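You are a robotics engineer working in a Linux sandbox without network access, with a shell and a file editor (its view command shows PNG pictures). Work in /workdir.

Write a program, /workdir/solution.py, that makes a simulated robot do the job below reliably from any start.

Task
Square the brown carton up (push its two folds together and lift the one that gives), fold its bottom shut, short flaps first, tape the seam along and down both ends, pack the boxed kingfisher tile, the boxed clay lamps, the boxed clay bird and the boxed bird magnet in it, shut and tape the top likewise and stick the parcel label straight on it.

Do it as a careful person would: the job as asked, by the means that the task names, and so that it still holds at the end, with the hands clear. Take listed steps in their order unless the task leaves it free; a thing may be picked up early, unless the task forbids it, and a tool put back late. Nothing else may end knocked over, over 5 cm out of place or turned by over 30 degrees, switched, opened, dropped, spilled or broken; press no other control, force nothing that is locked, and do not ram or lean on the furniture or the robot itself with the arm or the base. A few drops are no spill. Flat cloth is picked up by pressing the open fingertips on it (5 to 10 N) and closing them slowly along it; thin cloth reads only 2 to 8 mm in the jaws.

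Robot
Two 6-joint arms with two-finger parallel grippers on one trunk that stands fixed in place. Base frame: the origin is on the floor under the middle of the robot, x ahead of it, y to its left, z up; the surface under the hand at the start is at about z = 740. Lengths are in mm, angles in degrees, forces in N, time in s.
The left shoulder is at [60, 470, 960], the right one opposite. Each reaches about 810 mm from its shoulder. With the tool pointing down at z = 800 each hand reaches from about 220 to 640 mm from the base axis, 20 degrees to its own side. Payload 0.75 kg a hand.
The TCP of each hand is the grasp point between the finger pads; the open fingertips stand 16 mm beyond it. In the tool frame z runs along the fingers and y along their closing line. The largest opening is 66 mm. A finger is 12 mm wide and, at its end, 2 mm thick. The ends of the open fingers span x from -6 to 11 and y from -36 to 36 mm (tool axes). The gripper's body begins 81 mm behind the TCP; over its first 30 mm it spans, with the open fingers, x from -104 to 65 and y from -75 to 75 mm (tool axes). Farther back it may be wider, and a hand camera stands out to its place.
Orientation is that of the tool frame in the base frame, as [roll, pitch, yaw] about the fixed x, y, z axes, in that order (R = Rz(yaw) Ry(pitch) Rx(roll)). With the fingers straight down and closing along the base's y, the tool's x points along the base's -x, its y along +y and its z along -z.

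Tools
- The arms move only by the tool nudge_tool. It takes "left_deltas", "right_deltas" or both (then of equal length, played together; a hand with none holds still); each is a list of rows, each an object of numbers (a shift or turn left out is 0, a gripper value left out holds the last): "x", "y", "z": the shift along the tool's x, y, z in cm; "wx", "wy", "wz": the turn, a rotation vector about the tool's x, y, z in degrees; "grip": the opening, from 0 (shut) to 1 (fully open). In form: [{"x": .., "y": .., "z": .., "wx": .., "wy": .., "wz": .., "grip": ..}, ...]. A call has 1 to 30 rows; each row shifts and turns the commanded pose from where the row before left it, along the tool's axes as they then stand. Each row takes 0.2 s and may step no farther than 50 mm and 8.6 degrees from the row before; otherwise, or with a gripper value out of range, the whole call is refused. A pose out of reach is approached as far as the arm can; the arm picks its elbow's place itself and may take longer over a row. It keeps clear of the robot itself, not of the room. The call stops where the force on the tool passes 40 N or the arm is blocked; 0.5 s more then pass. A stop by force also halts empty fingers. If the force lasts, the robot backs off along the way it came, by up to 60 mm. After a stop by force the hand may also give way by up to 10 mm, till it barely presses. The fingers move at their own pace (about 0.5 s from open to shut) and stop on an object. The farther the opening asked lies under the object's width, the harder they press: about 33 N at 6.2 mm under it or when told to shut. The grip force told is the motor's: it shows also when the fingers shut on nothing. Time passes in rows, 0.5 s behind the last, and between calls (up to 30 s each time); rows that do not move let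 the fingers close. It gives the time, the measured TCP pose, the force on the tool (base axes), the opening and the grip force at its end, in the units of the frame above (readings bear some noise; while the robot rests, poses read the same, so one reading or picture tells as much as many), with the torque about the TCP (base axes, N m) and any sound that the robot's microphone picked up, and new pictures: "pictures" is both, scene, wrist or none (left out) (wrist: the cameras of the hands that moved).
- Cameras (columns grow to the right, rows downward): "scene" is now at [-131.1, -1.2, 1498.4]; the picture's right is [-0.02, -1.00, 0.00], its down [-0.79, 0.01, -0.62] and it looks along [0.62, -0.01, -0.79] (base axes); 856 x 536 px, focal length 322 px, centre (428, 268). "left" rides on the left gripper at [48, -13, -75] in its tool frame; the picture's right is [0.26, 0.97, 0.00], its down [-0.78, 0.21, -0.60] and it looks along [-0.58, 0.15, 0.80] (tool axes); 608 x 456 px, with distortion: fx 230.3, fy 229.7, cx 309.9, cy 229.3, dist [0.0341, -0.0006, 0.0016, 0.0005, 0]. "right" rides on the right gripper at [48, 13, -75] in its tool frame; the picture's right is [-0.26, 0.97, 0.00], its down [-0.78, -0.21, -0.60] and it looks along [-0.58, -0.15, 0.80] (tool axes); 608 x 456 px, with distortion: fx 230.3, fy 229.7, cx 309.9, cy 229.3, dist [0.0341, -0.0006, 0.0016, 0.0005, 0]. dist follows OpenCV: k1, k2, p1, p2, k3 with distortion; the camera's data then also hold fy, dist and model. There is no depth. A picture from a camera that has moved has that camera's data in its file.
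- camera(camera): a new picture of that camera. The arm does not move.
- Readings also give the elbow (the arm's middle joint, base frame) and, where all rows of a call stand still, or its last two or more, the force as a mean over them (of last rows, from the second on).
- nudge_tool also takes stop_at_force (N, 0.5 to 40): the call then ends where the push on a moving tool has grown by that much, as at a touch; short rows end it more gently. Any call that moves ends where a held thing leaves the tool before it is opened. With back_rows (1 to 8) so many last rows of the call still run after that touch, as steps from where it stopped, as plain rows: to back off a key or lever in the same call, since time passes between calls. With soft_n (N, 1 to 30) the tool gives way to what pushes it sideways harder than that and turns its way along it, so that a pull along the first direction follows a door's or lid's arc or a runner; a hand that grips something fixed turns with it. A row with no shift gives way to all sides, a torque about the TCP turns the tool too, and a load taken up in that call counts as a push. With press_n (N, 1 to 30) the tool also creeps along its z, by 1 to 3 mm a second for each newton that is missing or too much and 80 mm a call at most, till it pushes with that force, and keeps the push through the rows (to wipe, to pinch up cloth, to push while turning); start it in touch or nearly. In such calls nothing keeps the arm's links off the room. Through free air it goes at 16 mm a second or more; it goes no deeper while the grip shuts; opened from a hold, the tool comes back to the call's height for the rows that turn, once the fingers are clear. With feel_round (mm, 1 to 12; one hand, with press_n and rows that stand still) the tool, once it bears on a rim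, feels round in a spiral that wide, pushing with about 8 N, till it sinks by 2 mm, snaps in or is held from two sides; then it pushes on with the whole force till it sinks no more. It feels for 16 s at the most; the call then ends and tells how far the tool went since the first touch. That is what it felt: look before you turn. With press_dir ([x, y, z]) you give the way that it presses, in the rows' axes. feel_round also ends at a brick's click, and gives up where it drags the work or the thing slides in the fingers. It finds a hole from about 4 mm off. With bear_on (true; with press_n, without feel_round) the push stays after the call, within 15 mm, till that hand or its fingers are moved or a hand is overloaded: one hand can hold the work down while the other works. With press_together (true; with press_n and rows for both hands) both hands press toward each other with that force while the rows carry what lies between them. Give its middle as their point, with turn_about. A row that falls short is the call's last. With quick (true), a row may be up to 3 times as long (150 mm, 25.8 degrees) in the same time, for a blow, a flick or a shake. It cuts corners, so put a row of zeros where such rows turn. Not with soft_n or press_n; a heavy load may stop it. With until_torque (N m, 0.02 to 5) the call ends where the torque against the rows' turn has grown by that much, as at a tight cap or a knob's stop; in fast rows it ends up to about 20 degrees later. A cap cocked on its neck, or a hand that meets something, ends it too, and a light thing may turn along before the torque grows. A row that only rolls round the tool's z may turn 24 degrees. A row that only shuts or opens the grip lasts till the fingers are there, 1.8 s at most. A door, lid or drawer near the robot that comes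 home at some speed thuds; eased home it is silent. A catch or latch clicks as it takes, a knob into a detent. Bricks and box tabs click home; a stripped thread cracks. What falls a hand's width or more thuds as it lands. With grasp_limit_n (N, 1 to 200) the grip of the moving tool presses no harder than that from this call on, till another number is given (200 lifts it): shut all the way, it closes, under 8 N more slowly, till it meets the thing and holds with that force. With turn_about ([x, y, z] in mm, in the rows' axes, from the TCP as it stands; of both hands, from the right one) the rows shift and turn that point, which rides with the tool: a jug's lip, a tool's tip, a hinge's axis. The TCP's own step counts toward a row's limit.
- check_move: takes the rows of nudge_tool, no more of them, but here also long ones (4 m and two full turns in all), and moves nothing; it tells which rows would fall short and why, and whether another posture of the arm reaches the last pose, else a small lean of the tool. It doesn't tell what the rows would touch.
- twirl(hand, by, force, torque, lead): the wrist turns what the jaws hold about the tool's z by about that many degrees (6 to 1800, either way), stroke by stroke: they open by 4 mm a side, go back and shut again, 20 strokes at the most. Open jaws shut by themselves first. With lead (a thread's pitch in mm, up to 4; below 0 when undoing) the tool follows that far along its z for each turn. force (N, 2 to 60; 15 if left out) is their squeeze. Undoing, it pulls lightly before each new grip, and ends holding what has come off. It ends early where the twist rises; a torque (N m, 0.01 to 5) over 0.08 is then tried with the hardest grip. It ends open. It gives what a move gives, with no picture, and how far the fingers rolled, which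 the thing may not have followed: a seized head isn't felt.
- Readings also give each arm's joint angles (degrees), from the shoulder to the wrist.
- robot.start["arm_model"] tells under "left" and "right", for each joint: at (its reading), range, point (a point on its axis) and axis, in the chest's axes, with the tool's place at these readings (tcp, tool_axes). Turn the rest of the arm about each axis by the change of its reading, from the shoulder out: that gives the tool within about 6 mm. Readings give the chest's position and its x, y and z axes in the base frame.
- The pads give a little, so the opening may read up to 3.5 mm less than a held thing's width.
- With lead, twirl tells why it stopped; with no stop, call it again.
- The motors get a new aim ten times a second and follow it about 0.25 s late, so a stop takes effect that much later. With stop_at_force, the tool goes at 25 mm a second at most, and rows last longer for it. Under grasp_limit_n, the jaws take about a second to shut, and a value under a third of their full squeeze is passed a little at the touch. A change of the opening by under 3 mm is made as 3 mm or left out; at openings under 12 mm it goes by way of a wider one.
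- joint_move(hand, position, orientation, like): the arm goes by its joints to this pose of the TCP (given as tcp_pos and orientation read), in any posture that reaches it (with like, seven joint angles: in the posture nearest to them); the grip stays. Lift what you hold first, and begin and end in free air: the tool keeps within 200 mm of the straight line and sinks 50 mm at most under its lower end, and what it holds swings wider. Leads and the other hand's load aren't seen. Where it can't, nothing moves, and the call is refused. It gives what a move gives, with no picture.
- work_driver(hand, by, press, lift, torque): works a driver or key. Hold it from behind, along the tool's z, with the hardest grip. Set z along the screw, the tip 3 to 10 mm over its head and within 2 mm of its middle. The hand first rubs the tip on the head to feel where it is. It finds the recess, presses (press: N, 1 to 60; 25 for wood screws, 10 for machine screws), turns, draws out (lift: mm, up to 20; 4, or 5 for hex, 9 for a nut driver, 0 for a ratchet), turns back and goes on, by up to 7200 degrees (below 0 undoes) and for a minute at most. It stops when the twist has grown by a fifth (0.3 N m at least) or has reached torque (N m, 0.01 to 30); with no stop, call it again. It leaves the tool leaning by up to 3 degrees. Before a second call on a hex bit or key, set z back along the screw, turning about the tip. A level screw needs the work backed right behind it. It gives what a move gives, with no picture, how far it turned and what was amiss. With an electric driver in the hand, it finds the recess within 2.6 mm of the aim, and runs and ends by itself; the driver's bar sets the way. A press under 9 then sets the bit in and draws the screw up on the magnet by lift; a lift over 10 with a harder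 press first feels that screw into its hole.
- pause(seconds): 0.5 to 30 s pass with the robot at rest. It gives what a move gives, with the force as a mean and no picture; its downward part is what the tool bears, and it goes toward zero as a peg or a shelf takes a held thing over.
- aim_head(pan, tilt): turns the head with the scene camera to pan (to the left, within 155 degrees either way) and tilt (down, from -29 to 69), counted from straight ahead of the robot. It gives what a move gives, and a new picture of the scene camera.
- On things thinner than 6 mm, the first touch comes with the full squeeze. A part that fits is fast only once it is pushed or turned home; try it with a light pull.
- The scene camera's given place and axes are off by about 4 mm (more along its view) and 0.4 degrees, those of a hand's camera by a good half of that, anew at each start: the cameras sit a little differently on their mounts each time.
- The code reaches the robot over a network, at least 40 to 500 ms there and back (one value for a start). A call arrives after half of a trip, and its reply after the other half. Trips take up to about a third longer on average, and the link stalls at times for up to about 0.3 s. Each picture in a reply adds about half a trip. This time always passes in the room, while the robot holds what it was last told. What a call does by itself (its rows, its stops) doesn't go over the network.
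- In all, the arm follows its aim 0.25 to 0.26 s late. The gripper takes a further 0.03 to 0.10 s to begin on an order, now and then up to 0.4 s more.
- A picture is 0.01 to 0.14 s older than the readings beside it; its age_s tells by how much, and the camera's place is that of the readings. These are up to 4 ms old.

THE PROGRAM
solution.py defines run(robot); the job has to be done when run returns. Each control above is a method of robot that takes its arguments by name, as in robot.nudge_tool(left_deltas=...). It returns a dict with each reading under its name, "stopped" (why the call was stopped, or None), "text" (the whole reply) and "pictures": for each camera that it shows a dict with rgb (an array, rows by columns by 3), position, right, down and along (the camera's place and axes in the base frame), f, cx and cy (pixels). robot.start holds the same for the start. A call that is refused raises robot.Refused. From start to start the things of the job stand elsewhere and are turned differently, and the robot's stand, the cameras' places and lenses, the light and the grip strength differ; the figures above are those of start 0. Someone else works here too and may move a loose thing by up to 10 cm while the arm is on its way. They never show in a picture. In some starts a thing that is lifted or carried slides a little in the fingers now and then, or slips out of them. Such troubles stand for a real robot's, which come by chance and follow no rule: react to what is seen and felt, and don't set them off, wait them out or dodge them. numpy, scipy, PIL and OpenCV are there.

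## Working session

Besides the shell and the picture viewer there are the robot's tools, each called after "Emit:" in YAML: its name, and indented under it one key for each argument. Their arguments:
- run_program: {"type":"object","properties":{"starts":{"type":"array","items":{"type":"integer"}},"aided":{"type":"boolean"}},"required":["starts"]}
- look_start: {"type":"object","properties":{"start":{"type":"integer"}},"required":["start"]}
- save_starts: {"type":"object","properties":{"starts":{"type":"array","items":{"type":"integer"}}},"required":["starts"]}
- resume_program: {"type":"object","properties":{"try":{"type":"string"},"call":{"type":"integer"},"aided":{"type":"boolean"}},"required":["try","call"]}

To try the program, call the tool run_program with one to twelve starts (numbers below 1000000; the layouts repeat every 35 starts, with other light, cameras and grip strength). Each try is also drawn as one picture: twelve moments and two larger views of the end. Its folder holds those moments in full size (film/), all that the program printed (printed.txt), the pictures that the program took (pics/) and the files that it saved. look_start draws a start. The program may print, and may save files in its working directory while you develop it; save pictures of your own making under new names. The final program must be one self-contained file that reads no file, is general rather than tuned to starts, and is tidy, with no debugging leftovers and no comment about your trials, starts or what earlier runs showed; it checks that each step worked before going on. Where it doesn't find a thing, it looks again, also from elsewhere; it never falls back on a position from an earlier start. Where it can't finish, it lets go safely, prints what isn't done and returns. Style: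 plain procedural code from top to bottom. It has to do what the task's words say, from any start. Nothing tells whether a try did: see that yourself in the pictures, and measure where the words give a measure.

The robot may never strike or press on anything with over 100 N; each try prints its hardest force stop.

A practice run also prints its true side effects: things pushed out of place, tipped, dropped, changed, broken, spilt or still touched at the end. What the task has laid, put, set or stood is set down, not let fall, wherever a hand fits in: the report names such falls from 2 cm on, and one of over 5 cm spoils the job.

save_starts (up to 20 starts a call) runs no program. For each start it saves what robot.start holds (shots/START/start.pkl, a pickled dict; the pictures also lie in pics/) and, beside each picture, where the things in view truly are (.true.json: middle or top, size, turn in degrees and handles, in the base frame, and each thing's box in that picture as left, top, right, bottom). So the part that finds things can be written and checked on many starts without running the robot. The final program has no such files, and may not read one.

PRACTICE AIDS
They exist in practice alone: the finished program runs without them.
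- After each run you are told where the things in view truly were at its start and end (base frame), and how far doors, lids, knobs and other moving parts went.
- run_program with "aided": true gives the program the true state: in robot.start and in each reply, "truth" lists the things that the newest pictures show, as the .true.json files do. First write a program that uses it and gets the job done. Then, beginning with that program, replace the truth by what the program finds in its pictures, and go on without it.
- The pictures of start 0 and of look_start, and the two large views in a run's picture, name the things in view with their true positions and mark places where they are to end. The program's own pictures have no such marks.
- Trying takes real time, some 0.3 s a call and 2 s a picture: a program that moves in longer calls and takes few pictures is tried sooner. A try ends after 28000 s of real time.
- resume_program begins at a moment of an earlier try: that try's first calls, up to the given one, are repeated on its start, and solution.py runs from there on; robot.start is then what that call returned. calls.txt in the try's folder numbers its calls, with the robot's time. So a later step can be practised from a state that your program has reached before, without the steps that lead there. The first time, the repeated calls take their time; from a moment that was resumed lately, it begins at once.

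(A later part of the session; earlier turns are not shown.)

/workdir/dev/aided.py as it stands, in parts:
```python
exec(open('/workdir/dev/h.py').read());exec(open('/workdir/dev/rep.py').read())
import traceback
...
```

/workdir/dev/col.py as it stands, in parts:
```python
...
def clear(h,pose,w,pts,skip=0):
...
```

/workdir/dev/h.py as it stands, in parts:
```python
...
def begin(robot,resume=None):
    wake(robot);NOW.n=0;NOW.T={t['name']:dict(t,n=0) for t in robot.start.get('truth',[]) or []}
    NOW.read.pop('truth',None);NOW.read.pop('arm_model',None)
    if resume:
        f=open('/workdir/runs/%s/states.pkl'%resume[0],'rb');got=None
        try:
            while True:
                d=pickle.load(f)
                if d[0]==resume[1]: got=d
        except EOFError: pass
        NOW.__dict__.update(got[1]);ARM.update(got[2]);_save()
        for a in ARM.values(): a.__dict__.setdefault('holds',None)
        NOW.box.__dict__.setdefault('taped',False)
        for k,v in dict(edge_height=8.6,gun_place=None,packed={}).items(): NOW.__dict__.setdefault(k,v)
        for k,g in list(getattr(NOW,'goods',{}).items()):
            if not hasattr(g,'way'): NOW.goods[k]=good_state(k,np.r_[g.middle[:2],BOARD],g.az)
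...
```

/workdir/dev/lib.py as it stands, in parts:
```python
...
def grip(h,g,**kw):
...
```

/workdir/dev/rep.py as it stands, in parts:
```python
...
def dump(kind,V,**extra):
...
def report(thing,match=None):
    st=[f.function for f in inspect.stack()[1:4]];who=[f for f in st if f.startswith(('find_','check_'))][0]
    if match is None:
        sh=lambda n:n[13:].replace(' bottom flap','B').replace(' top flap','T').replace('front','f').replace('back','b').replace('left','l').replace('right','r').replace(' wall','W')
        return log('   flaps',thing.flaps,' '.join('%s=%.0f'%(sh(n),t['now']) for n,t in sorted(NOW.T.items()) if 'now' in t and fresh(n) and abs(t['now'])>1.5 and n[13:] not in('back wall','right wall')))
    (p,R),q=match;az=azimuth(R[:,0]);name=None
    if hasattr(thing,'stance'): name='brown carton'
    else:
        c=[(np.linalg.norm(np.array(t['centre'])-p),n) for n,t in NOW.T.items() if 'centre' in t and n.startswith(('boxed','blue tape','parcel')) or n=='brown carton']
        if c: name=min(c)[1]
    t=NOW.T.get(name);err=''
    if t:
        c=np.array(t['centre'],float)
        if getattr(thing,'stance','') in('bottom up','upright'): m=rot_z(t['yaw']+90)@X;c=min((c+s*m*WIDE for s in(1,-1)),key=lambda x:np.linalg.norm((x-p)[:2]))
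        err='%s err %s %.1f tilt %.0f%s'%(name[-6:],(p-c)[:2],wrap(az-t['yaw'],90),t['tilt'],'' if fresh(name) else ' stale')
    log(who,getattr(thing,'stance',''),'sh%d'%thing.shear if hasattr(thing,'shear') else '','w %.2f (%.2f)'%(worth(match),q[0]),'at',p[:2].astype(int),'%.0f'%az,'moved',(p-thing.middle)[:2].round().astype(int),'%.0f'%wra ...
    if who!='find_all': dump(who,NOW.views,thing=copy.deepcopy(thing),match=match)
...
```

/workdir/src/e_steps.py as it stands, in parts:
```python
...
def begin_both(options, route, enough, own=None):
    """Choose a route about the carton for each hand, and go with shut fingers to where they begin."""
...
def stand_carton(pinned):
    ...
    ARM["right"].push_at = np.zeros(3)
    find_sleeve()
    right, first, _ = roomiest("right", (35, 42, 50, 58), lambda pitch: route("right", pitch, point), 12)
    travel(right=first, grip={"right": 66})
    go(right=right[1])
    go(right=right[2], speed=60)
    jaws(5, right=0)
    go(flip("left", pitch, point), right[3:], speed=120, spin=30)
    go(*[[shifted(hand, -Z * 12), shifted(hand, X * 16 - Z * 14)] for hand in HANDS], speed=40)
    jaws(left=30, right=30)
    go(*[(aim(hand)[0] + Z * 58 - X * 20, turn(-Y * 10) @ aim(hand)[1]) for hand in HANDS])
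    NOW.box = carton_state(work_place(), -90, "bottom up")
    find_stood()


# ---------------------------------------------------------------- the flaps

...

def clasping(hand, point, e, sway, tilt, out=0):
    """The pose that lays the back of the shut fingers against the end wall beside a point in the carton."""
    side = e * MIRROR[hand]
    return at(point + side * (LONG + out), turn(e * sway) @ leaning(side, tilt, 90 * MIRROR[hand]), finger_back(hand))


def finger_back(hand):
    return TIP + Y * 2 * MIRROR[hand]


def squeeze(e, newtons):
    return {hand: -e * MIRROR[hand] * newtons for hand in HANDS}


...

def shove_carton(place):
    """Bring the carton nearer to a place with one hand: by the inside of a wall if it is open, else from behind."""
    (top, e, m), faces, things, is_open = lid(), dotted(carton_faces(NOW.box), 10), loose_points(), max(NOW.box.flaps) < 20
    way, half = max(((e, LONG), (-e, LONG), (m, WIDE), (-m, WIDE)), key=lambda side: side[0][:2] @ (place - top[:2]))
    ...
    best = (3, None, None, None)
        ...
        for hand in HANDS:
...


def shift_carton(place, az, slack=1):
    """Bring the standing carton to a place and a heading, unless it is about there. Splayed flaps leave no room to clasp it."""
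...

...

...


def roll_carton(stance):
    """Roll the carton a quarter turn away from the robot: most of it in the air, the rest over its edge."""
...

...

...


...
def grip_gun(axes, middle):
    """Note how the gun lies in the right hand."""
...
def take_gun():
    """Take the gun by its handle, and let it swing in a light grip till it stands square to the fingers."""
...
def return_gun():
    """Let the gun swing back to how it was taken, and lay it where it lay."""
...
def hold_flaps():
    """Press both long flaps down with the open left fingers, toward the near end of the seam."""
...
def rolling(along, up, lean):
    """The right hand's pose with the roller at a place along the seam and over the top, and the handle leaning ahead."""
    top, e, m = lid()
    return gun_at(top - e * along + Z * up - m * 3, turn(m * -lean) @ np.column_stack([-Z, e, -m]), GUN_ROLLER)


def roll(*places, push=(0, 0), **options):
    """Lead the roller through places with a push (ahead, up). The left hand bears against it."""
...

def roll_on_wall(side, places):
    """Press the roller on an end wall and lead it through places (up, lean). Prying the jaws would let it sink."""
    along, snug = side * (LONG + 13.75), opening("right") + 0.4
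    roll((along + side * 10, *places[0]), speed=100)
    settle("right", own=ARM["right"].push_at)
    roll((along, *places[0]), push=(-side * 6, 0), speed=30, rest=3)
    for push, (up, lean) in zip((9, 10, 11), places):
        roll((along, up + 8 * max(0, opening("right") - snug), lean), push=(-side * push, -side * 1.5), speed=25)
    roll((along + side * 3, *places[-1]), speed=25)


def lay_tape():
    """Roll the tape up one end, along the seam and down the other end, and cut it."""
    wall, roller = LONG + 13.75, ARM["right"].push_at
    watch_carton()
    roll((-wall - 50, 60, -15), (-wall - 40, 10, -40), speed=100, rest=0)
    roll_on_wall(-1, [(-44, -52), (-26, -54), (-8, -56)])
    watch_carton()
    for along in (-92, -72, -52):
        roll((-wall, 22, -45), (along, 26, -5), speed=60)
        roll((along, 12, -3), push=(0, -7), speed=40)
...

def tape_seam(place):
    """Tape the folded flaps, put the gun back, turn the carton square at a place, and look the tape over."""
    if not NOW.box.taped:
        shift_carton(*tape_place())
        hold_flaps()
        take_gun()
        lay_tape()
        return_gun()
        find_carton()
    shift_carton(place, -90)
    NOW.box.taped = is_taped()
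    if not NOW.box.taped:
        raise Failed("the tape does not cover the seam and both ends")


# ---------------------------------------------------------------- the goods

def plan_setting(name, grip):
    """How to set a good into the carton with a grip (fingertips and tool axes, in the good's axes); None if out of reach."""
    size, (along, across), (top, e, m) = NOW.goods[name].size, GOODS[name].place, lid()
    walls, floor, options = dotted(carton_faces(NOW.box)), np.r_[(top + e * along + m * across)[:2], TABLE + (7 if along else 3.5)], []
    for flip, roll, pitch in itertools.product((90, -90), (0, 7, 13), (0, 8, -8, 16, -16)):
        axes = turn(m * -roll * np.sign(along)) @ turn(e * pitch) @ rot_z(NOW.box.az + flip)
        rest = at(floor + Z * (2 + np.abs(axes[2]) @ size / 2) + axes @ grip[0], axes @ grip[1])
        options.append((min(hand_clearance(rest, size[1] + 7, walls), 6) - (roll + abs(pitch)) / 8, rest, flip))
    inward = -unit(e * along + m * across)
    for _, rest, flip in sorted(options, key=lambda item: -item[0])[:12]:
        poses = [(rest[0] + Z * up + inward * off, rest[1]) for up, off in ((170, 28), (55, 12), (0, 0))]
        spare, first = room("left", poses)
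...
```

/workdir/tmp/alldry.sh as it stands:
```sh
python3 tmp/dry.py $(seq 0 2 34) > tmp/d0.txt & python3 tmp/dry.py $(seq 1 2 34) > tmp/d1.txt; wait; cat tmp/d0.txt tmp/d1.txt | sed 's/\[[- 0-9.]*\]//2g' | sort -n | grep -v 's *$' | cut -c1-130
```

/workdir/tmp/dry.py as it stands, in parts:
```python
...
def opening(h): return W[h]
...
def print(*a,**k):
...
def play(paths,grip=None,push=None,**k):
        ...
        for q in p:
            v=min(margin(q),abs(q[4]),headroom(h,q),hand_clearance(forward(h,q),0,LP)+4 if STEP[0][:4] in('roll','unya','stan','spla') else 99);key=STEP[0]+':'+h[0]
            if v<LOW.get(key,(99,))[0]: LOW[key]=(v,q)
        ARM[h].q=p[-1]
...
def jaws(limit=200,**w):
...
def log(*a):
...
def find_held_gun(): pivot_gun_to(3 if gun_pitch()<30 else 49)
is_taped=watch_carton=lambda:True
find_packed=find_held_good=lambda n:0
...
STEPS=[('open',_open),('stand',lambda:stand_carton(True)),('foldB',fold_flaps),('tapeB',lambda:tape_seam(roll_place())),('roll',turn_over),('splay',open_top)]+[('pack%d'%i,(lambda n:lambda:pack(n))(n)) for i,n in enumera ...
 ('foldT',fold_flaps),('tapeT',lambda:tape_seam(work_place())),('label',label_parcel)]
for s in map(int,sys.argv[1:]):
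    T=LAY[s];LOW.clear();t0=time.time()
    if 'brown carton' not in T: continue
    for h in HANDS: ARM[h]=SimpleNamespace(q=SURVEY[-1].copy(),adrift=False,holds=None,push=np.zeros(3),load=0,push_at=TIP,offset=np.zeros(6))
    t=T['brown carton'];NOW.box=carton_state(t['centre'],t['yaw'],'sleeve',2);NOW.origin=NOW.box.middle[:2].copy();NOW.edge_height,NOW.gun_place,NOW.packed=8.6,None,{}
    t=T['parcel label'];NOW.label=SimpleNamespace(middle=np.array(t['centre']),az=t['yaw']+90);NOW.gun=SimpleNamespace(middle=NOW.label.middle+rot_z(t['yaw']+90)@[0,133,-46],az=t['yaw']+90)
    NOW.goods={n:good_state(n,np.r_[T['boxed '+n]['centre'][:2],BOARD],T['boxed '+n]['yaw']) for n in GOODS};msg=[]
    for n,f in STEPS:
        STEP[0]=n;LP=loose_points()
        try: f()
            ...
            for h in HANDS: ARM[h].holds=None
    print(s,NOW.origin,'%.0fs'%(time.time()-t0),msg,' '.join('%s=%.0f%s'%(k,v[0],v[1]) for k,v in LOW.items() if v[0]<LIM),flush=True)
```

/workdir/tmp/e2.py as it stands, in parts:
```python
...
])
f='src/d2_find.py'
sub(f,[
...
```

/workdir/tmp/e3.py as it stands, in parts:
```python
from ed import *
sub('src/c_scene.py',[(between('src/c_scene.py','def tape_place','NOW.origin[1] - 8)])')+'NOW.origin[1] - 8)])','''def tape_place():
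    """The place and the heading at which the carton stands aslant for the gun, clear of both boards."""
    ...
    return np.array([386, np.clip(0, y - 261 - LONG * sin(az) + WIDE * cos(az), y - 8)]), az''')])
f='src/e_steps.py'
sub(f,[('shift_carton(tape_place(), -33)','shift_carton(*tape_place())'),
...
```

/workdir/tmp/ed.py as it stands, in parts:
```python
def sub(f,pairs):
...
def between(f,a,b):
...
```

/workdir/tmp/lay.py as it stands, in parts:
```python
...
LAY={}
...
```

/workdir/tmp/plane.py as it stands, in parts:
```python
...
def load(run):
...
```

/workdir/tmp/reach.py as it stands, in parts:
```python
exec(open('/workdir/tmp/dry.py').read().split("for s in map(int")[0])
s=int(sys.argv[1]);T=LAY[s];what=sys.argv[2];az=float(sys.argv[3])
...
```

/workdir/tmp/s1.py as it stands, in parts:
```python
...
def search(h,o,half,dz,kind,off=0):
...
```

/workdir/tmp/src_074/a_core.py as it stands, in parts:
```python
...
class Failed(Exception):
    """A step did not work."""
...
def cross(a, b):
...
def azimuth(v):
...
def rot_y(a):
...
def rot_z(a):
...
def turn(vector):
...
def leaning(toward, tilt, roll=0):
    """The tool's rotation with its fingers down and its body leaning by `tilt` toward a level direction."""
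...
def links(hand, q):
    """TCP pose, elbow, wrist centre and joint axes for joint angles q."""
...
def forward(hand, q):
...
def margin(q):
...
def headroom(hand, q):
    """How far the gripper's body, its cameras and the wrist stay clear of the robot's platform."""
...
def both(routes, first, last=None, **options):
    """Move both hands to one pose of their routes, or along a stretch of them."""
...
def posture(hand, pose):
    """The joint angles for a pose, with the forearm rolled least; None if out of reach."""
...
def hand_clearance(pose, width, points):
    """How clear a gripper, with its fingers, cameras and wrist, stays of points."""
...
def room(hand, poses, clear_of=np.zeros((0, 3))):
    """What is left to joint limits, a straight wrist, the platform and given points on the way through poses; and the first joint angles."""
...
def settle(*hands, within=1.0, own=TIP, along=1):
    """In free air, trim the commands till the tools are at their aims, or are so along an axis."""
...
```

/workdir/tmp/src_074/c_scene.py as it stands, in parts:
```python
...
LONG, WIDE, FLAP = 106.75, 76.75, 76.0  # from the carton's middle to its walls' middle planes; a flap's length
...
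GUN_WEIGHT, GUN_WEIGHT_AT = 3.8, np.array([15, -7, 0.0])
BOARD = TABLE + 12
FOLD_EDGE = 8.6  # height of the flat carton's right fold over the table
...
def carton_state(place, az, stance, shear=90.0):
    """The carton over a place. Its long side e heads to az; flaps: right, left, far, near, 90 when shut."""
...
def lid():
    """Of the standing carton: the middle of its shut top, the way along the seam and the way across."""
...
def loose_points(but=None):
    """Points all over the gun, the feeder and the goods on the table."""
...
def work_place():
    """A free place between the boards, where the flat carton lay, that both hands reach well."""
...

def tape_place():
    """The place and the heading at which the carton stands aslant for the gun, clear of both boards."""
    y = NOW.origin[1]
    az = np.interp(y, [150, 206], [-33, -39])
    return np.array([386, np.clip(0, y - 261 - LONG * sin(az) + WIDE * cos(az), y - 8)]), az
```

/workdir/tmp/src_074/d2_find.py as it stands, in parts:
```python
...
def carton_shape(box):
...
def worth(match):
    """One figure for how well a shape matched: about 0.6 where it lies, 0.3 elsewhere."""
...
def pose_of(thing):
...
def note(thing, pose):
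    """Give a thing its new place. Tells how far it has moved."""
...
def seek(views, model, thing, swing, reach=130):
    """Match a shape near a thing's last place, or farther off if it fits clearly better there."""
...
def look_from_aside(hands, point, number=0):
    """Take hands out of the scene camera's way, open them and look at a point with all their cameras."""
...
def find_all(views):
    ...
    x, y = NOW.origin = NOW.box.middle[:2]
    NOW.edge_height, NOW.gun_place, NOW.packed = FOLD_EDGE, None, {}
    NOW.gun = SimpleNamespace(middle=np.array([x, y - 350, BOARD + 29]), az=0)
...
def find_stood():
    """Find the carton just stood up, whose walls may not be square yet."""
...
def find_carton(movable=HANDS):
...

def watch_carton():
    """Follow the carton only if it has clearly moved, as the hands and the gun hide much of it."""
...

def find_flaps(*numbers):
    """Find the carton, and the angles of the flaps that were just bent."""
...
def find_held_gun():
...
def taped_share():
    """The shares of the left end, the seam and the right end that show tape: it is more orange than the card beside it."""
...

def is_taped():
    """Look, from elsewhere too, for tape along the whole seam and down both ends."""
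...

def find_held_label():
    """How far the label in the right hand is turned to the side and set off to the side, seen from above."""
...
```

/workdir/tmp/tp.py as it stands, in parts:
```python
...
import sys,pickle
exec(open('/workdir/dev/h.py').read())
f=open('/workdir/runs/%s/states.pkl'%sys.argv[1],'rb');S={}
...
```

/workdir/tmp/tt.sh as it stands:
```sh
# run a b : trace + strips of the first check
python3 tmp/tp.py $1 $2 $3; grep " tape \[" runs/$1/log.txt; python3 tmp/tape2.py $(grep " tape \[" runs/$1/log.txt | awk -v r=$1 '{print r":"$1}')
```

View /workdir/tmp/a.png

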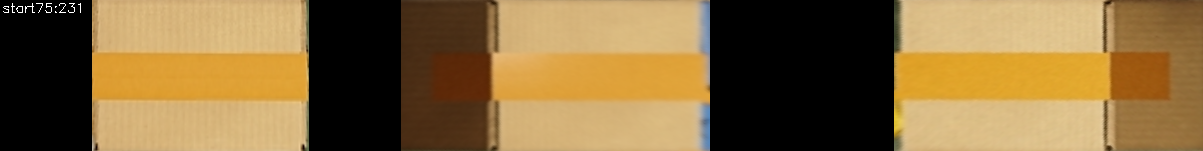

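```bash
cd /workdir
cat > tmp/e1.py <<'E'
exec(open('/workdir/tmp/ed.py').read())
sub('src/e_steps.py',[
(between('src/e_steps.py','def roll_on_wall(','def lay_tape'),'''def roll_on_wall(side, places):
    """Press the roller on an end wall and lead it through places (up, lean). It sinks as far as the gun pries the jaws."""
    along, snug = side * (LONG + 13.75), opening("right")
    roll((along + side * 10, *places[0]), speed=100)
    settle("right", own=ARM["right"].push_at)
    roll((along, *places[0]), push=(-side * 6, 0), speed=30, rest=3)
    for push, (up, lean) in zip((9, 10, 10, 10), places + places[-1:]):
        roll((along, up + 10 * np.clip(opening("right") - snug, 0, 2.5), lean), push=(-side * push, -side * 1.5), speed=25)
    roll((along + side * 3, *places[-1]), speed=25)


'''),
('''    watch_carton()
    roll((-wall - 50, 60, -15), (-wall - 40, 10, -40), speed=100, rest=0)
    roll_on_wall(-1, [(-44, -52), (-26, -54), (-8, -56)])
    watch_carton()
''','''    roll((-wall - 50, 60, -15), (-wall - 40, 10, -40), speed=100)
    watch_taping()
    roll_on_wall(-1, [(-44, -52), (-26, -54), (-8, -56)])
    roll((-wall - 2, 22, -45), speed=60)
    watch_taping()
'''),
('roll((-wall, 22, -45), (along, 26, -5), speed=60)','roll((along - 15, 28, -25), (along, 26, -5), speed=60)'),
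('''speed=40)
    watch_carton()

    roll((97, 12, -3), push=(0, -7), speed=40)
    roll((97, 20, -3), speed=40)
    roll((wall + 4, 18, 30), speed=60, rest=0)
''','''speed=40)
    watch_taping()

    roll((97, 12, -3), push=(0, -7), speed=40)
    roll((97, 20, -3), speed=40)
    roll((wall + 4, 18, 30), speed=60)
    watch_taping()
'''),
('Z * up - m * 3, turn','Z * up - m, turn'),
(between('src/e_steps.py','def tape_seam(','# ---------------------------------------------------------------- the goods'),'''def tape_seam(place):
    """Tape the folded flaps, put the gun back, turn the carton square at a place, and look the tape over.

    The roller presses best on the end where it begins, so if the other end has stayed bare the carton is turned round.
    """
    box = NOW.box
    for passes_left in (2, 1, 0):
        if not box.taped:
            shift_carton(*tape_place(), 0.4)
            hold_flaps()
            take_gun()
            lay_tape()
            return_gun()
            find_carton()
        shift_carton(place, -90)
        last_end, seam, first_end = taped_parts()
        if last_end and seam and first_end:
            return
        if seam and not passes_left:
            NOW.flaws.append("tape both ends of a seam")
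            return
        box.taped = False
        if first_end and not last_end:
            turn_round()
    raise Failed("the tape does not cover the seam")


'''),
(between('src/e_steps.py','def clasping(','def finger_back'),'''def clasping(hand, point, e, sway, tilt, out):
    """The pose that lays the back of the shut fingers against a wall that lies so far out from a point in the carton."""
    side = e * MIRROR[hand]
    return at(point + side * out, turn(e * sway) @ leaning(side, tilt, 90 * MIRROR[hand]), finger_back(hand))


'''),
(between('src/e_steps.py','def squeeze(','def shove_carton'),'''def squeeze(az, newtons):
    return {hand: rot_z(az) @ X * -MIRROR[hand] * newtons for hand in HANDS}


def carry_clasped(stations, options, half=LONG):
    """Clasp two walls and carry the carton through what stations() lists: (point, azimuth from wall to wall, roll about that line)."""
    def route(hand, option):
        def pose(station, up=0, out=0):
            return clasping(hand, station[0] + Z * up, rot_z(station[1]) @ X, option[0] + station[2], option[1], half + out)

        way = stations()
        return [pose(way[0], 60, 45), pose(way[0], 0, 14)] + [pose(station) for station in way] + [pose(way[-1], 0, 15), pose(way[-1], 60, 45)]

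    routes = begin_both(options, route, 18, finger_back)
    both(routes, 1)
    both(routes, 2, speed=40, push=squeeze(stations()[0][1], 9))
    both(routes, 3, -2, speed=70, spin=22, push=squeeze(stations()[-1][1], 9), rest=3)
    both(routes, -2, speed=60, push=squeeze(0, 0))
    both(routes, -1)


'''),
(between('src/e_steps.py','def shift_carton(','def roll_carton'),'''def carry_level(place, az, tilts, half=LONG):
    """Carry the standing carton to a place and a heading by its end walls, or by its long ones."""
    box, quarter = NOW.box, 90 * (half == WIDE)

    def stations():
        start, goal, lift = lid()[0] - Z * 42, np.r_[place, lid()[0][2] - 42], 20 * (box.stance == "bottom up")
        return [(start + (goal - start) * share + Z * up, box.az + (az - box.az) * share + quarter, 0)
                for share, up in [(0, 0)] + [(share, lift) for share in np.linspace(0, 1, 5)] + [(1, 0)]]

    carry_clasped(stations, [(sway, tilt) for tilt in tilts for sway in (0, 15, -15, 30, -30, 45, -45)], half)
    box.middle, box.az = np.r_[place, TABLE], az


def shift_carton(place, az, slack=1):
    """Bring the standing carton to a place and a heading, unless it is about there. Splayed flaps leave no room to clasp it."""
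    box = NOW.box
    splayed = min(box.flaps[:2]) < -20
    for _ in range(5):
        gap = np.linalg.norm(box.middle[:2] - place)
        if gap < 25 and splayed or gap < 20 * slack and abs(box.az - az) < 7 * slack:
            return
        try:
            carry_level(place, az, () if splayed else (27, 35) if min(box.flaps[:2]) > 60 else (42, 48, 37))
            slack *= 1.5
        except OutOfReach:
            shove_carton(place if splayed else work_place())
        find_carton([hand for hand in HANDS if ARM[hand].holds is None])
    raise Failed("the carton could not be moved")


def turn_round():
    """Turn the shut carton till its other end is to the right."""
    place = np.array([tape_place()[0][0], work_place()[1]])
    shift_carton(place, -135)
    carry_level(place, -225, (27, 35), WIDE)
    NOW.box.az += 180
    find_carton()


'''),
])
sub('src/c_scene.py',[(between('src/c_scene.py','def tape_place():','    return np.array([386')+'    return np.array([386, np.clip(0, y - 261 - LONG * sin(az) + WIDE * cos(az), y - 8)]), az','''def tape_place():
    """The place, clear of both boards, and the heading at which the carton turns its side to the right shoulder.

    The arm can barely lift the gun 700 mm from the shoulder, so a place far to the left is also a near one.
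    """
    x, y = NOW.origin
    place = np.array([max(np.interp(y, [150, 190], [386, 355]), x - 105), np.clip(0, y - 141, y - 8)])
    return place, azimuth(place - SHOULDER["right"][:2]) - 90''')])
sub('src/d2_find.py',[
(between('src/d2_find.py','def watch_carton():','def find_flaps'),'''def watch_taping():
    """Follow the gun in the hand, and the carton if it has clearly moved: the hands and the gun hide much of it."""
    find_held_gun()
    match = seek(NOW.views, carton_shape(NOW.box), NOW.box, 45)
    report(NOW.box, match)  # DEV
    before = pose_of(NOW.box)
    if worth(match) > 0.42 and note(NOW.box, match[0]) < 9:
        note(NOW.box, before)


'''),
(between('src/d2_find.py','def is_taped():','def find_held_label'),'''def taped_parts():
    """Look, from elsewhere too, whether the left end, the whole seam and the right end are taped."""
    shares = np.zeros(3)
    for number in range(2):
        if not all(shares > (0.79, 0.95, 0.79)):
            NOW.views = look_from_aside(HANDS, lid()[0] - Z * 20, number)
            note(NOW.box, fit(NOW.views, carton_shape(NOW.box), pose_of(NOW.box), 8, 5)[0])
            shares = np.maximum(shares, taped_share())
            log("tape", shares * 100);dump("tape", NOW.views)  # DEV
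    return shares > (0.79, 0.95, 0.79)


'''),
('NOW.edge_height, NOW.gun_place, NOW.packed = FOLD_EDGE, None, {}','NOW.edge_height, NOW.gun_place, NOW.packed, NOW.flaws = FOLD_EDGE, None, {}, []'),
])
sub('dev/h.py',[('packed={})','packed={},flaws=[])')])
sub('dev/rep.py',[("f.startswith(('find_','check_'))","f.startswith(('find_','check_','watch_'))")])
sub('tmp/dry.py',[('is_taped=watch_carton=lambda:True','''watch_taping=lambda:0
TP=[0]
def taped_parts(): TP[0]+=1;return (TP[0]%2==0 or not os.environ.get('TURN'),True,True)
def load2(hand,q):
    p, rotation, elbow, wrist, axes = links(hand, q);arm=ARM[hand];t=lambda pt,f:cross(pt-SHOULDER[hand],f)@axes[1]/1000
    return t((SHOULDER[hand] + elbow) / 2, -7.85 * Z)+t((elbow + wrist) / 2, -7.85 * Z)+t(wrist + 90 * rotation[:, 2], -8.8 * Z)+(t(p + rotation @ arm.load_at, -arm.load * Z) if arm.load else 0)'''),
("            if v<LOW.get(key","            if STEP[0][:4]=='tape': GM[0]=max(GM[0],load2(h,q))\n            if v<LOW.get(key"),
("in('roll','unya','stan','spla')","in('roll','tape','stan','spla') and not(h=='right' and NOW.gun.middle[1]-40<forward(h,q)[0][1]<NOW.gun.middle[1]+20 and forward(h,q)[0][2]<900)"),
("LOW={};","LOW={};GM=[0];"),("LOW.clear();","LOW.clear();GM[0]=0;"),("'%.0fs'%(time.time()-t0),msg","'G%.1f'%GM[0],msg"),
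("    for n,f in STEPS:\n","    NOW.flaws=[]\n    for n,f in STEPS:\n")])
E
python3 tmp/e1.py; sed -i "s/| grep -v 's \*\$'//" tmp/alldry.sh; cat tmp/alldry.sh; TURN=1 sh tmp/alldry.sh
```

```text
python3 tmp/dry.py $(seq 0 2 34) > tmp/d0.txt & python3 tmp/dry.py $(seq 1 2 34) > tmp/d1.txt; wait; cat tmp/d0.txt tmp/d1.txt | sed 's/\[[- 0-9.]*\]//2g' | sort -n  | cut -c1-130
0 [466.  71.] G11.2  label:r=5
1 [426. 110.] G11.2  
2 [426. 198.] G11.7  tapeT:l=4 tapeT:r=5 label:r=5
3 [482.  99.] G11.2  label:r=5
4 [415.  11.] G11.2  pack2:l=6 label:r=4
5 [481.  15.] G11.2 [(11, 40)] pack3:l=5
6 [427.  -9.] G11.0  
7 [479.  98.] G11.2  pack1:l=7 label:r=5
8 [451.   2.] G11.1  
9 [420. 110.] G11.2  
10 [418. 206.] G11.7 [(20, 40), "FAIL tapeT shift_carton:['<module>', '<lambda>', 'tape_seam', 'shift_carton']"] 
12 [484.  70.] G11.2 ['tileclear -3'] label:r=5
13 [487.  54.] G11.2 [(11, -35)] pack1:l=5 label:r=5
14 [476. 155.] G11.4  
15 [410.  95.] G11.2  
16 [472.  39.] G11.2  label:r=5
17 [426.  57.] G11.2 [(20, 40)] 
18 [454. 181.] G11.6  tapeT:l=6
19 [405.   3.] G11.1  pack1:l=7 pack2:l=6
20 [435.  39.] G11.2  label:r=5
21 [484.  43.] G11.2 [(20, 40)] label:r=5
22 [470.  60.] G11.2  label:r=5
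23 [474.  65.] G11.2  label:r=5
24 [399. 105.] G11.2 [(20, 40)] 
25 [416. 166.] G11.4  
26 [468. 175.] G11.5  roll:r=6 label:r=5
27 [431. 168.] G11.5  label:r=5
28 [448.  -1.] G11.1  
29 [470.  53.] G11.2 [(20, -10)] label:r=5
30 [466. 204.] G11.9  stand:r=6 tapeT:l=3 tapeT:r=5 label:r=7
31 [483.  56.] G11.2  label:r=5
32 [454.  88.] G11.2  
33 [463.  39.] G11.2  label:r=5
34 [449. 169.] G11.5  label:r=5
```

```bash
cd /workdir; cat > tmp/d2.py <<'E'
import sys,os
src=open('/workdir/tmp/dry.py').read()
src=src.replace("if v<LOW.get(key,(99,))[0]: LOW[key]=(v,q)","if v<LOW.get(key,(99,))[0]: LOW[key]=(v,'%s mar%.0f head%.0f clr%.0f tcp%s %s'%(q,margin(q),headroom(h,q),hand_clearance(forward(h,q),0,LP),forward(h,q)[0],[f.name for f in traceback.extract_stack() if 'e_steps' in f.filename][-3:]))")
src=src.replace("GM[0]=max(GM[0],load2(h,q))","GM[:]=max(GM,[load2(h,q),str(forward(h,q)[0])+STEP[0]])").replace("GM[0]=0;","GM[:]=[0];").replace("'G%.1f'%GM[0]","GM")
src=src.replace("for s in map(int","_cl=carry_level\ndef carry_level(*a):\n    try: _cl(*a)\n    except OutOfReach: msg.append(('OOR',STEP[0],NOW.box.middle[:2],round(NOW.box.az),a[0],round(a[1])));raise\nfor s in map(int")
src=src.replace("' '.join('%s=%.0f%s'","'\\n   '+'\\n   '.join('%s=%.0f%s'")
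exec(src)
E
TURN=1 python3 tmp/d2.py 10 2 | cut -c1-260 & TURN=1 python3 tmp/d2.py 30 18 | cut -c1-260; wait
```

```text
10 [418. 206.] [np.float64(11.685499315146002), '[615. -69. 959.]tapeB'] [(20, 40), ('OOR', 'tapeT', array([355.,  56.]), -90, array([355.,  65.]), -29), ('OOR', 'tapeT', array([355.,  56.]), -90, array([355.,  65.]), -29), ('OOR', 'tapeT', array([355.,  56.])
   
2 [426. 198.] [np.float64(11.741289643936927), '[614. -79. 885.]tapeT'] [] 
   tapeT:l=4[ 77.  21. 119. -48.  42. 171.] mar4 head11 clr40 tcp[239. 118. 815.] ['shift_carton', 'carry_level', 'carry_clasped']
   tapeT:r=5[ 49.   0. 127. -45.  -5.  86.] mar51 head156 clr40 tcp[ 354. -108.  970.] ['begin_both', 'close_in', 'hover']
   label:r=5[  67.  -27.  142.  120.  -55. -170.] mar5 head160 clr40 tcp[ 291. -284. 1007.] ['take_label']
30 [466. 204.] [np.float64(11.878440355759128), '[620. -74. 885.]tapeT'] [] 
   stand:r=6[ 74.  64.  39. -41.  75.  91.] mar6 head58 clr40 tcp[350.  80. 818.] ['stand_carton']
   tapeT:l=3[ 49.  14. 132. -13.   3.  73.] mar46 head58 clr40 tcp[323. 167. 815.] ['shift_carton', 'carry_level', 'carry_clasped']
   tapeT:r=5[ 50.  13. 126. -43.  -5.  85.] mar52 head96 clr40 tcp[ 349. -109.  873.] ['shift_carton', 'carry_level', 'carry_clasped']
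   label:r=7[ 50.  13. 127. -38.  -7.  75.] mar51 head93 clr40 tcp[ 345. -105.  874.] ['take_label', 'close_in', 'hover']
18 [454. 181.] [np.float64(11.553177363029757), '[ 618. -102.  885.]tapeT'] [] 
   tapeT:l=6[ 52.  16. 128. -20.   6.  82.] mar50 head59 clr40 tcp[324. 144. 815.] ['shift_carton', 'carry_level', 'carry_clasped']
```

```bash
cd /workdir; cat > tmp/d3.py <<'E'
import sys,os
src=open('/workdir/tmp/dry.py').read();src=src[:src.index('for s in map(int')]
exec(src)
import builtins;print=builtins.print
for s in (10,30):
  T=LAY[s];t=T['brown carton'];NOW.origin=np.array(t['centre'][:2]);t=T['parcel label'];NOW.label=SimpleNamespace(middle=np.array(t['centre']),az=t['yaw']+90);NOW.gun=SimpleNamespace(middle=NOW.label.middle+rot_z(t['yaw']+90)@[0,133,-46],az=t['yaw']+90);NOW.goods={}
  for h in HANDS: ARM[h]=SimpleNamespace(q=SURVEY[-1].copy(),adrift=False,holds=None,push=np.zeros(3),load=0,push_at=TIP,offset=np.zeros(6))
  axes=rot_y(-1)@np.diag([1,-1,-1.]);grip_gun(axes,-axes@np.array([-35,-17,-5.]));ARM['right'].load=3.8
  for x in (355,365,375,386):
    row=[]
    for az in (-30,-33,-36):
      p=np.array([x,NOW.origin[1]-141]);G=[]
      for st in('bottom up','upright'):
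        NOW.box=carton_state(p,az,st);G+=[load2('right',posture('right',rolling(*a))) for a in((-120,-8,-56),(120,-8,78 if st[0]=='b' else 71))]
      r=[]
      for h in HANDS:
        def route(o):
            w=[(np.r_[work_place()+(p-work_place())*k,802],-90+(az+90)*k) for k in np.linspace(0,1,4)]
            f=lambda i,up,out:clasping(h,w[i][0]+Z*up,rot_z(w[i][1])@X,o[0],o[1],LONG+out)
            return [f(0,60,45)]+[f(i,0,0) for i in range(4)]+[f(3,0,15),f(3,60,45)]
        r.append(max(room(h,route((sw,ti)),loose_points())[0] for ti in(27,35,20) for sw in(0,15,-15,30,-30,45,-45)))
      row.append('%d: G %.1f %.1f room %.0f %.0f'%(az,max(G[::2]),max(G[1::2]),*r))
    print(s,x,' | '.join(row))
E
python3 tmp/d3.py
```

```text
10 355 -30: G 11.5 11.6 room 20 9 | -33: G 11.2 11.9 room 19 12 | -36: G 10.9 12.2 room 23 15
10 365 -30: G 11.7 11.6 room 20 9 | -33: G 11.4 11.9 room 22 9 | -36: G 11.1 12.2 room 24 13
10 375 -30: G 11.9 11.6 room 23 9 | -33: G 11.6 11.9 room 24 9 | -36: G 11.3 12.2 room 25 10
10 386 -30: G 12.1 11.6 room 24 9 | -33: G 11.8 11.9 room 26 9 | -36: G 11.5 12.2 room 26 9
30 355 -30: G 11.5 11.6 room 20 11 | -33: G 11.2 11.9 room 19 12 | -36: G 10.9 12.2 room 23 15
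30 365 -30: G 11.7 11.6 room 20 9 | -33: G 11.4 11.9 room 22 11 | -36: G 11.1 12.2 room 24 13
30 375 -30: G 11.9 11.6 room 23 9 | -33: G 11.6 11.9 room 24 9 | -36: G 11.2 12.2 room 25 10
30 386 -30: G 12.0 11.6 room 24 9 | -33: G 11.7 11.9 room 26 9 | -36: G 11.4 12.2 room 26 9
```

```bash
cd /workdir; cat > tmp/e1.py <<'E'
exec(open('/workdir/tmp/ed.py').read())
sub('src/e_steps.py',[
('''    along, snug = side * (LONG + 13.75), opening("right")
''','''    def liftable(up, lean):
        too_far = np.linalg.norm((rolling(along, up, lean)[0] - SHOULDER["right"])[:2]) > GUN_REACH
        return liftable(up, lean - side * 2) if too_far and abs(lean) > 46 else (up, lean)

    along, snug = side * (LONG + 13.75), opening("right")
    places = [liftable(*place) for place in places]
'''),
('else (27, 35) if min','else (27, 35, 22) if min'),('-225, (27, 35), WIDE','-225, (27, 35, 22), WIDE')])
sub('src/c_scene.py',[('BOARD = TABLE','GUN_REACH = 682  # farther from the shoulder, the arm cannot lift the gun\nBOARD = TABLE'),
('''the right shoulder.

    The arm can barely lift the gun 700 mm from the shoulder, so a place far to the left is also a near one.
    """''','''the right shoulder."""'''),('x - 105), np.clip(0, y - 141, y - 8)])\n    return place, azimuth(place - SHOULDER["right"][:2]) - 90','x - 108), np.clip(0, y - 141, y - 8)])\n    return place, azimuth(place - SHOULDER["right"][:2]) - 91')])
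E
python3 tmp/e1.py; sed -n '1,200p' runs/074_start89/log.txt | cut -c1-170 | awk '$1>28' | head -42; cat tmp/fl.py | head -20; python3 tmp/fl.py 074_start89 56 90 | cut -c1-150
```

```text
 33 find_flat sleeve sh2 w 0.64 (0.40) at [402   4] -104 moved [0 0] 0 carton err [-2.2  1.4] -0.1 tilt 0
 35 table -2.0 -1.3 20 -35 12.7 28.3
 39 edge off -2.8 s365.6
 41 edge off 3.8 s365.2
 44 edge off -0.5 s365.4
 51 span 364.9 -> 358.4 push 22
 64 find_sleeve sleeve sh89 w 0.56 (0.35) at [400   6] -103 moved [-2  2] 1 carton err [-3.1  2.3] -0.0 tilt 0
 74 find_sleeve sleeve sh89 w 0.55 (0.35) at [403  -4] -103 moved [ 5 -2] -0 carton err [ 1.9 -1.5] -0.1 tilt 0
 87 find_stood bottom up sh106 w 0.37 (0.18) at [454  22] -110 moved [100  11] -20 carton err [-41.1  -2.2] -22.3 tilt 90
 87 MISHAP the carton does not stand
 95 find_carton_anew bottom up sh106 w 0.45 (0.23) at [492  44] -88 moved [38 22] 22 carton err [-3.  19.7] -0.2 tilt 90
 95    flaps [ 0.  -3.  -3.   1.5] lW=84
 95 == CK stand t 198.8
 99 find_carton bottom up sh106 w 0.43 (0.23) at [492  41] -91 moved [ 0 -2] -3 carton err [-3.5 17.2] -2.9 tilt 90
112 find_carton bottom up sh106 w 0.42 (0.22) at [345   0] -94 moved [-10 -12] -4 carton err [ -2.5 -40.9] 0.6 tilt 90
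120 find_carton bottom up sh106 w 0.43 (0.22) at [341  -6] -94 moved [-4 -6] 0 carton err [ -5.  -40.4] 1.1 tilt 90
142 find_carton bottom up sh106 w 0.39 (0.18) at [343  19] -95 moved [-12   8] -5 carton err [ -4.6 -25.1] -1.8 tilt 90
142 MISHAP a thing was not found
150 find_carton_anew bottom up sh106 w 0.34 (0.12) at [350  32] -114 moved [-4 20] -24 carton err [  3.2 -12.8] -21.4 tilt 90
150    flaps [  0.    3.  -34.5  19.5] lW=76
166 find_carton bottom up sh106 w 0.31 (0.12) at [330  26] -113 moved [-20  -6] 1 carton err [-16.8 -18.3] -20.3 tilt 90
166 MISHAP a thing was not found
174 find_carton_anew bottom up sh106 w 0.31 (0.10) at [335  33] -115 moved [-15   1] -1 carton err [-12.  -11.8] -22.1 tilt 90
174    flaps [  0.    3.  -39.   25.5] lW=76
174 MISHAP the short flaps would not stay folded
182 find_carton_anew bottom up sh106 w 0.32 (0.11) at [331  36] -116 moved [-4  3] -1 carton err [-16.2  -9. ] -23.2 tilt 90
182    flaps [  0.    3.  -45.   34.5] lW=76
182 MISHAP the short flaps would not stay folded
import sys,pickle
exec(open('/workdir/dev/h.py').read())
f=open('/workdir/runs/%s/states.pkl'%sys.argv[1],'rb');a,b=int(sys.argv[2]),int(sys.argv[3]);last=None
sh=lambda n:n[13:].replace(' bottom flap','B').replace(' top flap','T').replace('front','f').replace('back','b').replace('left','l').replace('right','r').replace(' wall','W')
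try:
  while True:
    n,d,A=pickle.load(f)
    if a<=n<=b:
        T=d['T'];s=' '.join('%s=%.0f'%(sh(k),t['now']) for k,t in sorted(T.items()) if 'now' in t and t['n']==n and abs(t['now'])>1.5 and abs(t['now']-90)>1.5)
        c=T.get('brown carton')
        if c and c['n']==n: s+=' C %s %.0f'%(np.round(c['centre']).astype(int),c['yaw'])
        if s and s!=last: print(n,s);last=s
except EOFError: pass
56 bW=93 lW=87 C [406   2 744] -104
57  C [404   4 742] -103
67 lB=3 C [404   4 742] -103
68 bB=-2 bW=45 lB=4 lW=135 rW=135 C [398 -24 815] -104
69 bB=-2 bW=45 lB=5 lW=135 rW=135 C [399 -24 815] -104
70  C [402   3 742] -103
71  C [402  -3 742] -103
75  C [402  -4 742] -103
78  C [403  -4 742] -102
79 rB=2 C [404  -4 742] -102
80 bW=93 lW=87 rB=3 rW=87 C [332  15 854] -88
81 bW=96 lB=2 lW=84 rB=2 rW=84 C [336  17 853] -87
82 bW=96 lW=84 rW=84 C [343  17 857] -87
83 lW=84 rW=84 C [419  22 866] -88
```

```bash
cd /workdir; cat > tmp/sh.py <<'E'
import sys,pickle,glob,re
exec(open('/workdir/dev/h.py').read())
for run in sorted(glob.glob('runs/%s_start*'%sys.argv[1])):
    try: L=open(run+'/log.txt').read()
    except: continue
    m=re.search(r'(\d+) find_stood.*',L)
    if not m: continue
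    n0=int(m.group(1));f=open(run+'/states.pkl','rb')
    while True:
        n,d,A=pickle.load(f)
        if n==n0: break
    print(run[5:],m.group(0)[24:100],[round(d['T'][k]['now']) for k in('brown carton left wall',)])
E
python3 tmp/sh.py '07[34]'; cat tmp/op.py | head -30; python3 tmp/op.py 074_start94 30 | cut -c1-150; grep -E "table|edge|span|MISHAP" runs/074_start94/log.txt | head -24 | cut -c1-100
```

```text
073_start39  sh86 w 0.66 (0.42) at [375  21] -86 moved [21  2] 4 carton err [-3.7 -4.8]  [85]
073_start45  sh84 w 0.64 (0.40) at [410  66] -79 moved [55 10] 11 carton err [ 1.5 -4.2] [85]
073_start47 sh84 w 0.67 (0.43) at [430  20] -87 moved [65  0] 3 carton err [-0.5 -3.6] 0 [84]
073_start48  sh84 w 0.66 (0.42) at [402  25] -86 moved [25  5] 4 carton err [ 7.9 -1.7]  [85]
073_start61 sh86 w 0.63 (0.40) at [385  27] -87 moved [30  3] 3 carton err [-0.7 -1.9] 0 [87]
073_start65 sh84 w 0.64 (0.40) at [405  62] -77 moved [51  7] 13 carton err [ 1.6 -3.4]  [84]
074_start70  sh88 w 0.68 (0.44) at [382  22] -89 moved [27  3] 1 carton err [-1.5  0.5]  [88]
074_start72  sh84 w 0.63 (0.39) at [411  58] -81 moved [56  6] 9 carton err [4.1 0.9] 1. [85]
074_start75 sh86 w 0.68 (0.44) at [382  21] -86 moved [18  2] 4 carton err [-1.6 -2.4] 0 [86]
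074_start80  sh86 w 0.67 (0.43) at [420  52] -91 moved [66 -3] -1 carton err [ 1.1 -7.2] [85]
074_start82 sh84 w 0.64 (0.40) at [431  25] -86 moved [67  5] 4 carton err [-1.2 -2.1] - [85]
074_start87  sh86 w 0.67 (0.43) at [417  17] -91 moved [63 -2] -1 carton err [-6.  -6.7] [86]
074_start89 sh106 w 0.37 (0.18) at [454  22] -110 moved [100  11] -20 carton err [-41.1  [84]
074_start91 sh88 w 0.64 (0.41) at [383  24] -88 moved [23  5] 2 carton err [-4.5  5.6] 1 [89]
074_start94  sh88 w 0.66 (0.42) at [375  20] -88 moved [21  0] 2 carton err [ 3.9 -5.5]  [87]
074_start96 sh86 w 0.64 (0.40) at [380  28] -87 moved [26  3] 3 carton err [-3.1 -1.7] 1 [86]
# trace of the opening in the carton's frame (true carton): along e, z
import sys,pickle
exec(open('/workdir/dev/h.py').read())
f=open('/workdir/runs/%s/states.pkl'%sys.argv[1],'rb');S={}
try:
  while True: n,d,A=pickle.load(f);S[n]=d,A
except EOFError: pass
last=None;k=0
for n in sorted(S):
    NOW.__dict__.update(S[n][0]);ARM.update(S[n][1])
    if not hasattr(NOW,'goods') or NOW.box.shear>10 or not np.allclose(ARM['right'].push_at,EDGE): continue
    c,e,nn=sleeve();L=where('left',CORNER);R=where('right',EDGE);T=NOW.T;t=T['brown carton']
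    tr=' true dx %.1f z %.1f tilt %.1f W %.1f'%((np.array(t['centre'])-c)@e,t['centre'][2]-740,t['tilt'],T['brown carton left wall']['now']) if t['n']==n else ''
    print(n,'L %.1f z%.1f F %.0f %.0f | R %.1f z%.1f F %.0f %.0f'%((L-c)@e+105,L[2]-740,force('left')@e,force('left')[2],(R-c)@e-255,R[2]-740,force('right')@e,force('right')[2])+tr)
    k+=1
    if k>=int(sys.argv[2]): break
61 L -5.2 z15.9 F 2 -3 | R 7.4 z19.5 F -0 3 true dx -1.0 z 2.0 tilt 0.0 W 2.0
62 L -6.2 z1.0 F -4 14 | R -0.1 z5.5 F 2 14 true dx -2.0 z 2.0 tilt 0.0 W 2.0
63 L -6.4 z1.3 F -0 -2 | R 8.0 z16.3 F -3 -4 true dx -2.0 z 2.0 tilt 0.0 W 2.0
64 L -1.8 z1.2 F -5 4 | R 8.4 z16.7 F -3 -3 true dx 1.3 z 2.0 tilt 0.0 W 2.0
65 L -2.1 z1.2 F 1 1 | R 7.2 z17.2 F 3 0 true dx 1.1 z 2.0 tilt 0.0 W 2.0
66 L -1.9 z1.3 F -3 2 | R -1.5 z15.0 F 3 2 true dx 1.1 z 2.0 tilt 0.0 W 2.0
67 L -1.7 z1.3 F -6 2 | R -8.0 z16.4 F 2 1 true dx 1.1 z 2.0 tilt 0.0 W 2.0
68 L -2.1 z1.2 F 1 3 | R 6.2 z14.9 F -4 -3 true dx 1.1 z 2.0 tilt 0.0 W 2.0
69 L -2.1 z1.2 F -2 1 | R -2.0 z13.3 F 4 2 true dx 1.1 z 2.0 tilt 0.0 W 2.0
70 L -1.8 z1.2 F -8 3 | R -8.5 z15.6 F 3 1 true dx 2.1 z 2.0 tilt 0.0 W 2.0
71 L -2.1 z1.3 F 1 -1 | R 5.9 z13.2 F -3 -3 true dx 2.4 z 2.0 tilt 0.0 W 2.0
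72 L -1.9 z1.2 F -2 -0 | R -2.0 z12.3 F 4 3 true dx 2.4 z 3.0 tilt 0.0 W 2.0
73 L -1.6 z1.2 F -7 0 | R -9.4 z14.6 F 3 1 true dx 2.3 z 2.0 tilt 0.0 W 2.0
74 L -1.7 z1.3 F 1 -1 | R 3.9 z11.2 F -4 -2 true dx 2.4 z 4.0 tilt 1.0 W 2.0
75 L -1.5 z1.3 F -2 -1 | R -2.8 z10.2 F 4 2 true dx 2.4 z 4.0 tilt 1.0 W 2.0
76 L -1.7 z1.3 F 1 -1 | R 5.6 z12.8 F -4 -3 true dx 2.4 z 4.0 tilt 1.0 W 2.0
77 L -1.6 z1.4 F -2 -1 | R -2.0 z11.2 F 3 2 true dx 2.4 z 4.0 tilt 1.0 W 2.0
78 L -1.3 z1.3 F -8 0 | R -8.7 z13.0 F 3 1 true dx 2.4 z 4.0 tilt 1.0 W 2.0
79 L -1.3 z1.3 F -8 0 | R -9.0 z13.1 F 3 2 true dx 2.4 z 4.0 tilt 1.0 W 2.0
80 L -7.2 z118.7 F 0 -3 | R -9.8 z13.5 F 3 2 true dx 2.5 z 2.0 tilt 0.0 W 2.0
81 L -7.5 z119.8 F 0 -2 | R 14.4 z126.2 F -0 -3 true dx 3.5 z 2.0 tilt 0.0 W 2.0
82 L -174.6 z345.4 F -1 1 | R 58.7 z314.4 F -3 1 true dx 3.5 z 2.0 tilt 0.0 W 2.0
83 L -174.6 z345.4 F -0 1 | R 58.7 z314.4 F -3 1 true dx 3.5 z 2.0 tilt 0.0 W 2.0
84 L -174.6 z345.4 F -0 1 | R 58.7 z314.4 F -3 1 true dx 3.5 z 2.0 tilt 0.0 W 2.0
85 L -174.6 z345.4 F -0 1 | R 58.7 z314.4 F -3 1 true dx 3.5 z 2.0 tilt 0.0 W 2.0
87 L 23.6 z135.4 F -3 1 | R 53.3 z315.3 F -1 -0 true dx 0.3 z 2.0 tilt 0.0 W 2.0
88 L 23.5 z71.9 F 0 2 | R 53.3 z315.4 F -1 -0 true dx 0.3 z 2.0 tilt 0.0 W 2.0
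89 L 23.5 z71.9 F -1 2 | R 53.3 z315.4 F -1 0 true dx 0.3 z 2.0 tilt 0.0 W 2.0
90 L 23.5 z71.9 F -1 2 | R 53.3 z315.4 F -1 0 true dx 0.3 z 2.0 tilt 0.0 W 2.0
91 L 23.5 z71.9 F -1 2 | R 53.3 z315.4 F -1 0 true dx 0.3 z 2.0 tilt 0.0 W 2.0
 62 table -1.3 4.7 11 40 13.96 13.95
 67 edge off 2.5 s354.0
 70 edge off 2.5 s353.6
 73 edge off 2.5 s352.5
 75 edge off -3.0 s358.8
 78 edge off 2.5 s352.8
 78 MISHAP a fingertip slipped over its fold
145 table -1.2 3.5 11 40 12.02 13.19
149 edge off 2.1 s359.8
152 edge off 2.5 s351.7
155 edge off 2.5 s353.0
158 edge off 2.5 s352.8
161 edge off 2.5 s351.8
161 MISHAP a fingertip slipped over its fold
228 table -1.2 3.3 11 40 13.45 12.42
232 edge off 2.1 s359.6
235 edge off 0.4 s362.1
243 span 359.1 -> 353.5 push 26
427 MISHAP the tape does not cover the seam and both ends
552 MISHAP the tape does not cover the seam and both ends
691 MISHAP the tape does not cover the seam and both ends
816 MISHAP the tape does not cover the seam and both ends
```

```bash
cd /workdir; for r in runs/07[34]_start*; do echo -n "${r#runs/07} "; grep -E " table | edge | span" $r/log.txt | head -8 | sed -E 's/^ *[0-9]+ //; s/table ([^ ]+ [^ ]+ [^ ]+ [^ ]+).*/T \1/; s/edge off //; s/span //; s/push /p/' | tr '\n' '|'; echo; done
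```

```text
3_start39 T -2.0 -0.3 20 -35|-1.5 s361.6|0.8 s361.6|360.6 -> 354.2 p26|
3_start45 T -0.9 -0.7 11 40|-1.4 s372.5|1.9 s365.0|2.6 s364.5|0.1 s371.8|T -1.0 1.6 11 40|-1.2 s373.7|2.9 s361.6|
3_start47 T -4.1 -2.4 20 -35|-0.6 s363.7|362.9 -> 356.3 p26|
3_start48 T -2.8 0.5 20 -35|0.1 s362.5|362.6 -> 356.6 p26|
3_start61 T 2.4 1.8 20 -35|0.3 s360.9|360.2 -> 355.0 p22|
3_start65 T -1.4 -1.0 20 -35|1.6 s362.7|-0.5 s362.6|362.1 -> 357.7 p22|
4_start70 T 0.5 0.4 20 -35|1.0 s362.0|0.2 s362.1|361.1 -> 355.9 p26|
4_start72 T -2.2 -1.2 20 -35|0.8 s363.6|363.4 -> 358.2 p22|
4_start75 T -1.4 -1.8 11 40|-1.2 s359.4|357.0 -> 352.8 p26|
4_start80 T -1.5 -0.7 11 40|1.6 s362.8|0.8 s362.7|361.8 -> 356.9 p22|
4_start82 T -4.7 -2.1 20 -35|1.2 s363.7|-0.6 s363.8|363.0 -> 356.9 p22|
4_start87 T 1.3 0.4 20 15|-1.3 s360.3|359.0 -> 353.1 p26|
4_start89 T -2.0 -1.3 20 -35|-2.8 s365.6|3.8 s365.2|-0.5 s365.4|364.9 -> 358.4 p22|
4_start91 T 0.6 4.0 11 -35|-0.9 s362.0|361.0 -> 356.4 p26|
4_start94 T -1.3 4.7 11 40|2.5 s354.0|2.5 s353.6|2.5 s352.5|-3.0 s358.8|2.5 s352.8|T -1.2 3.5 11 40|2.1 s359.8|
4_start96 T 2.3 0.5 20 -35|0.0 s360.6|360.4 -> 354.7 p22|
```

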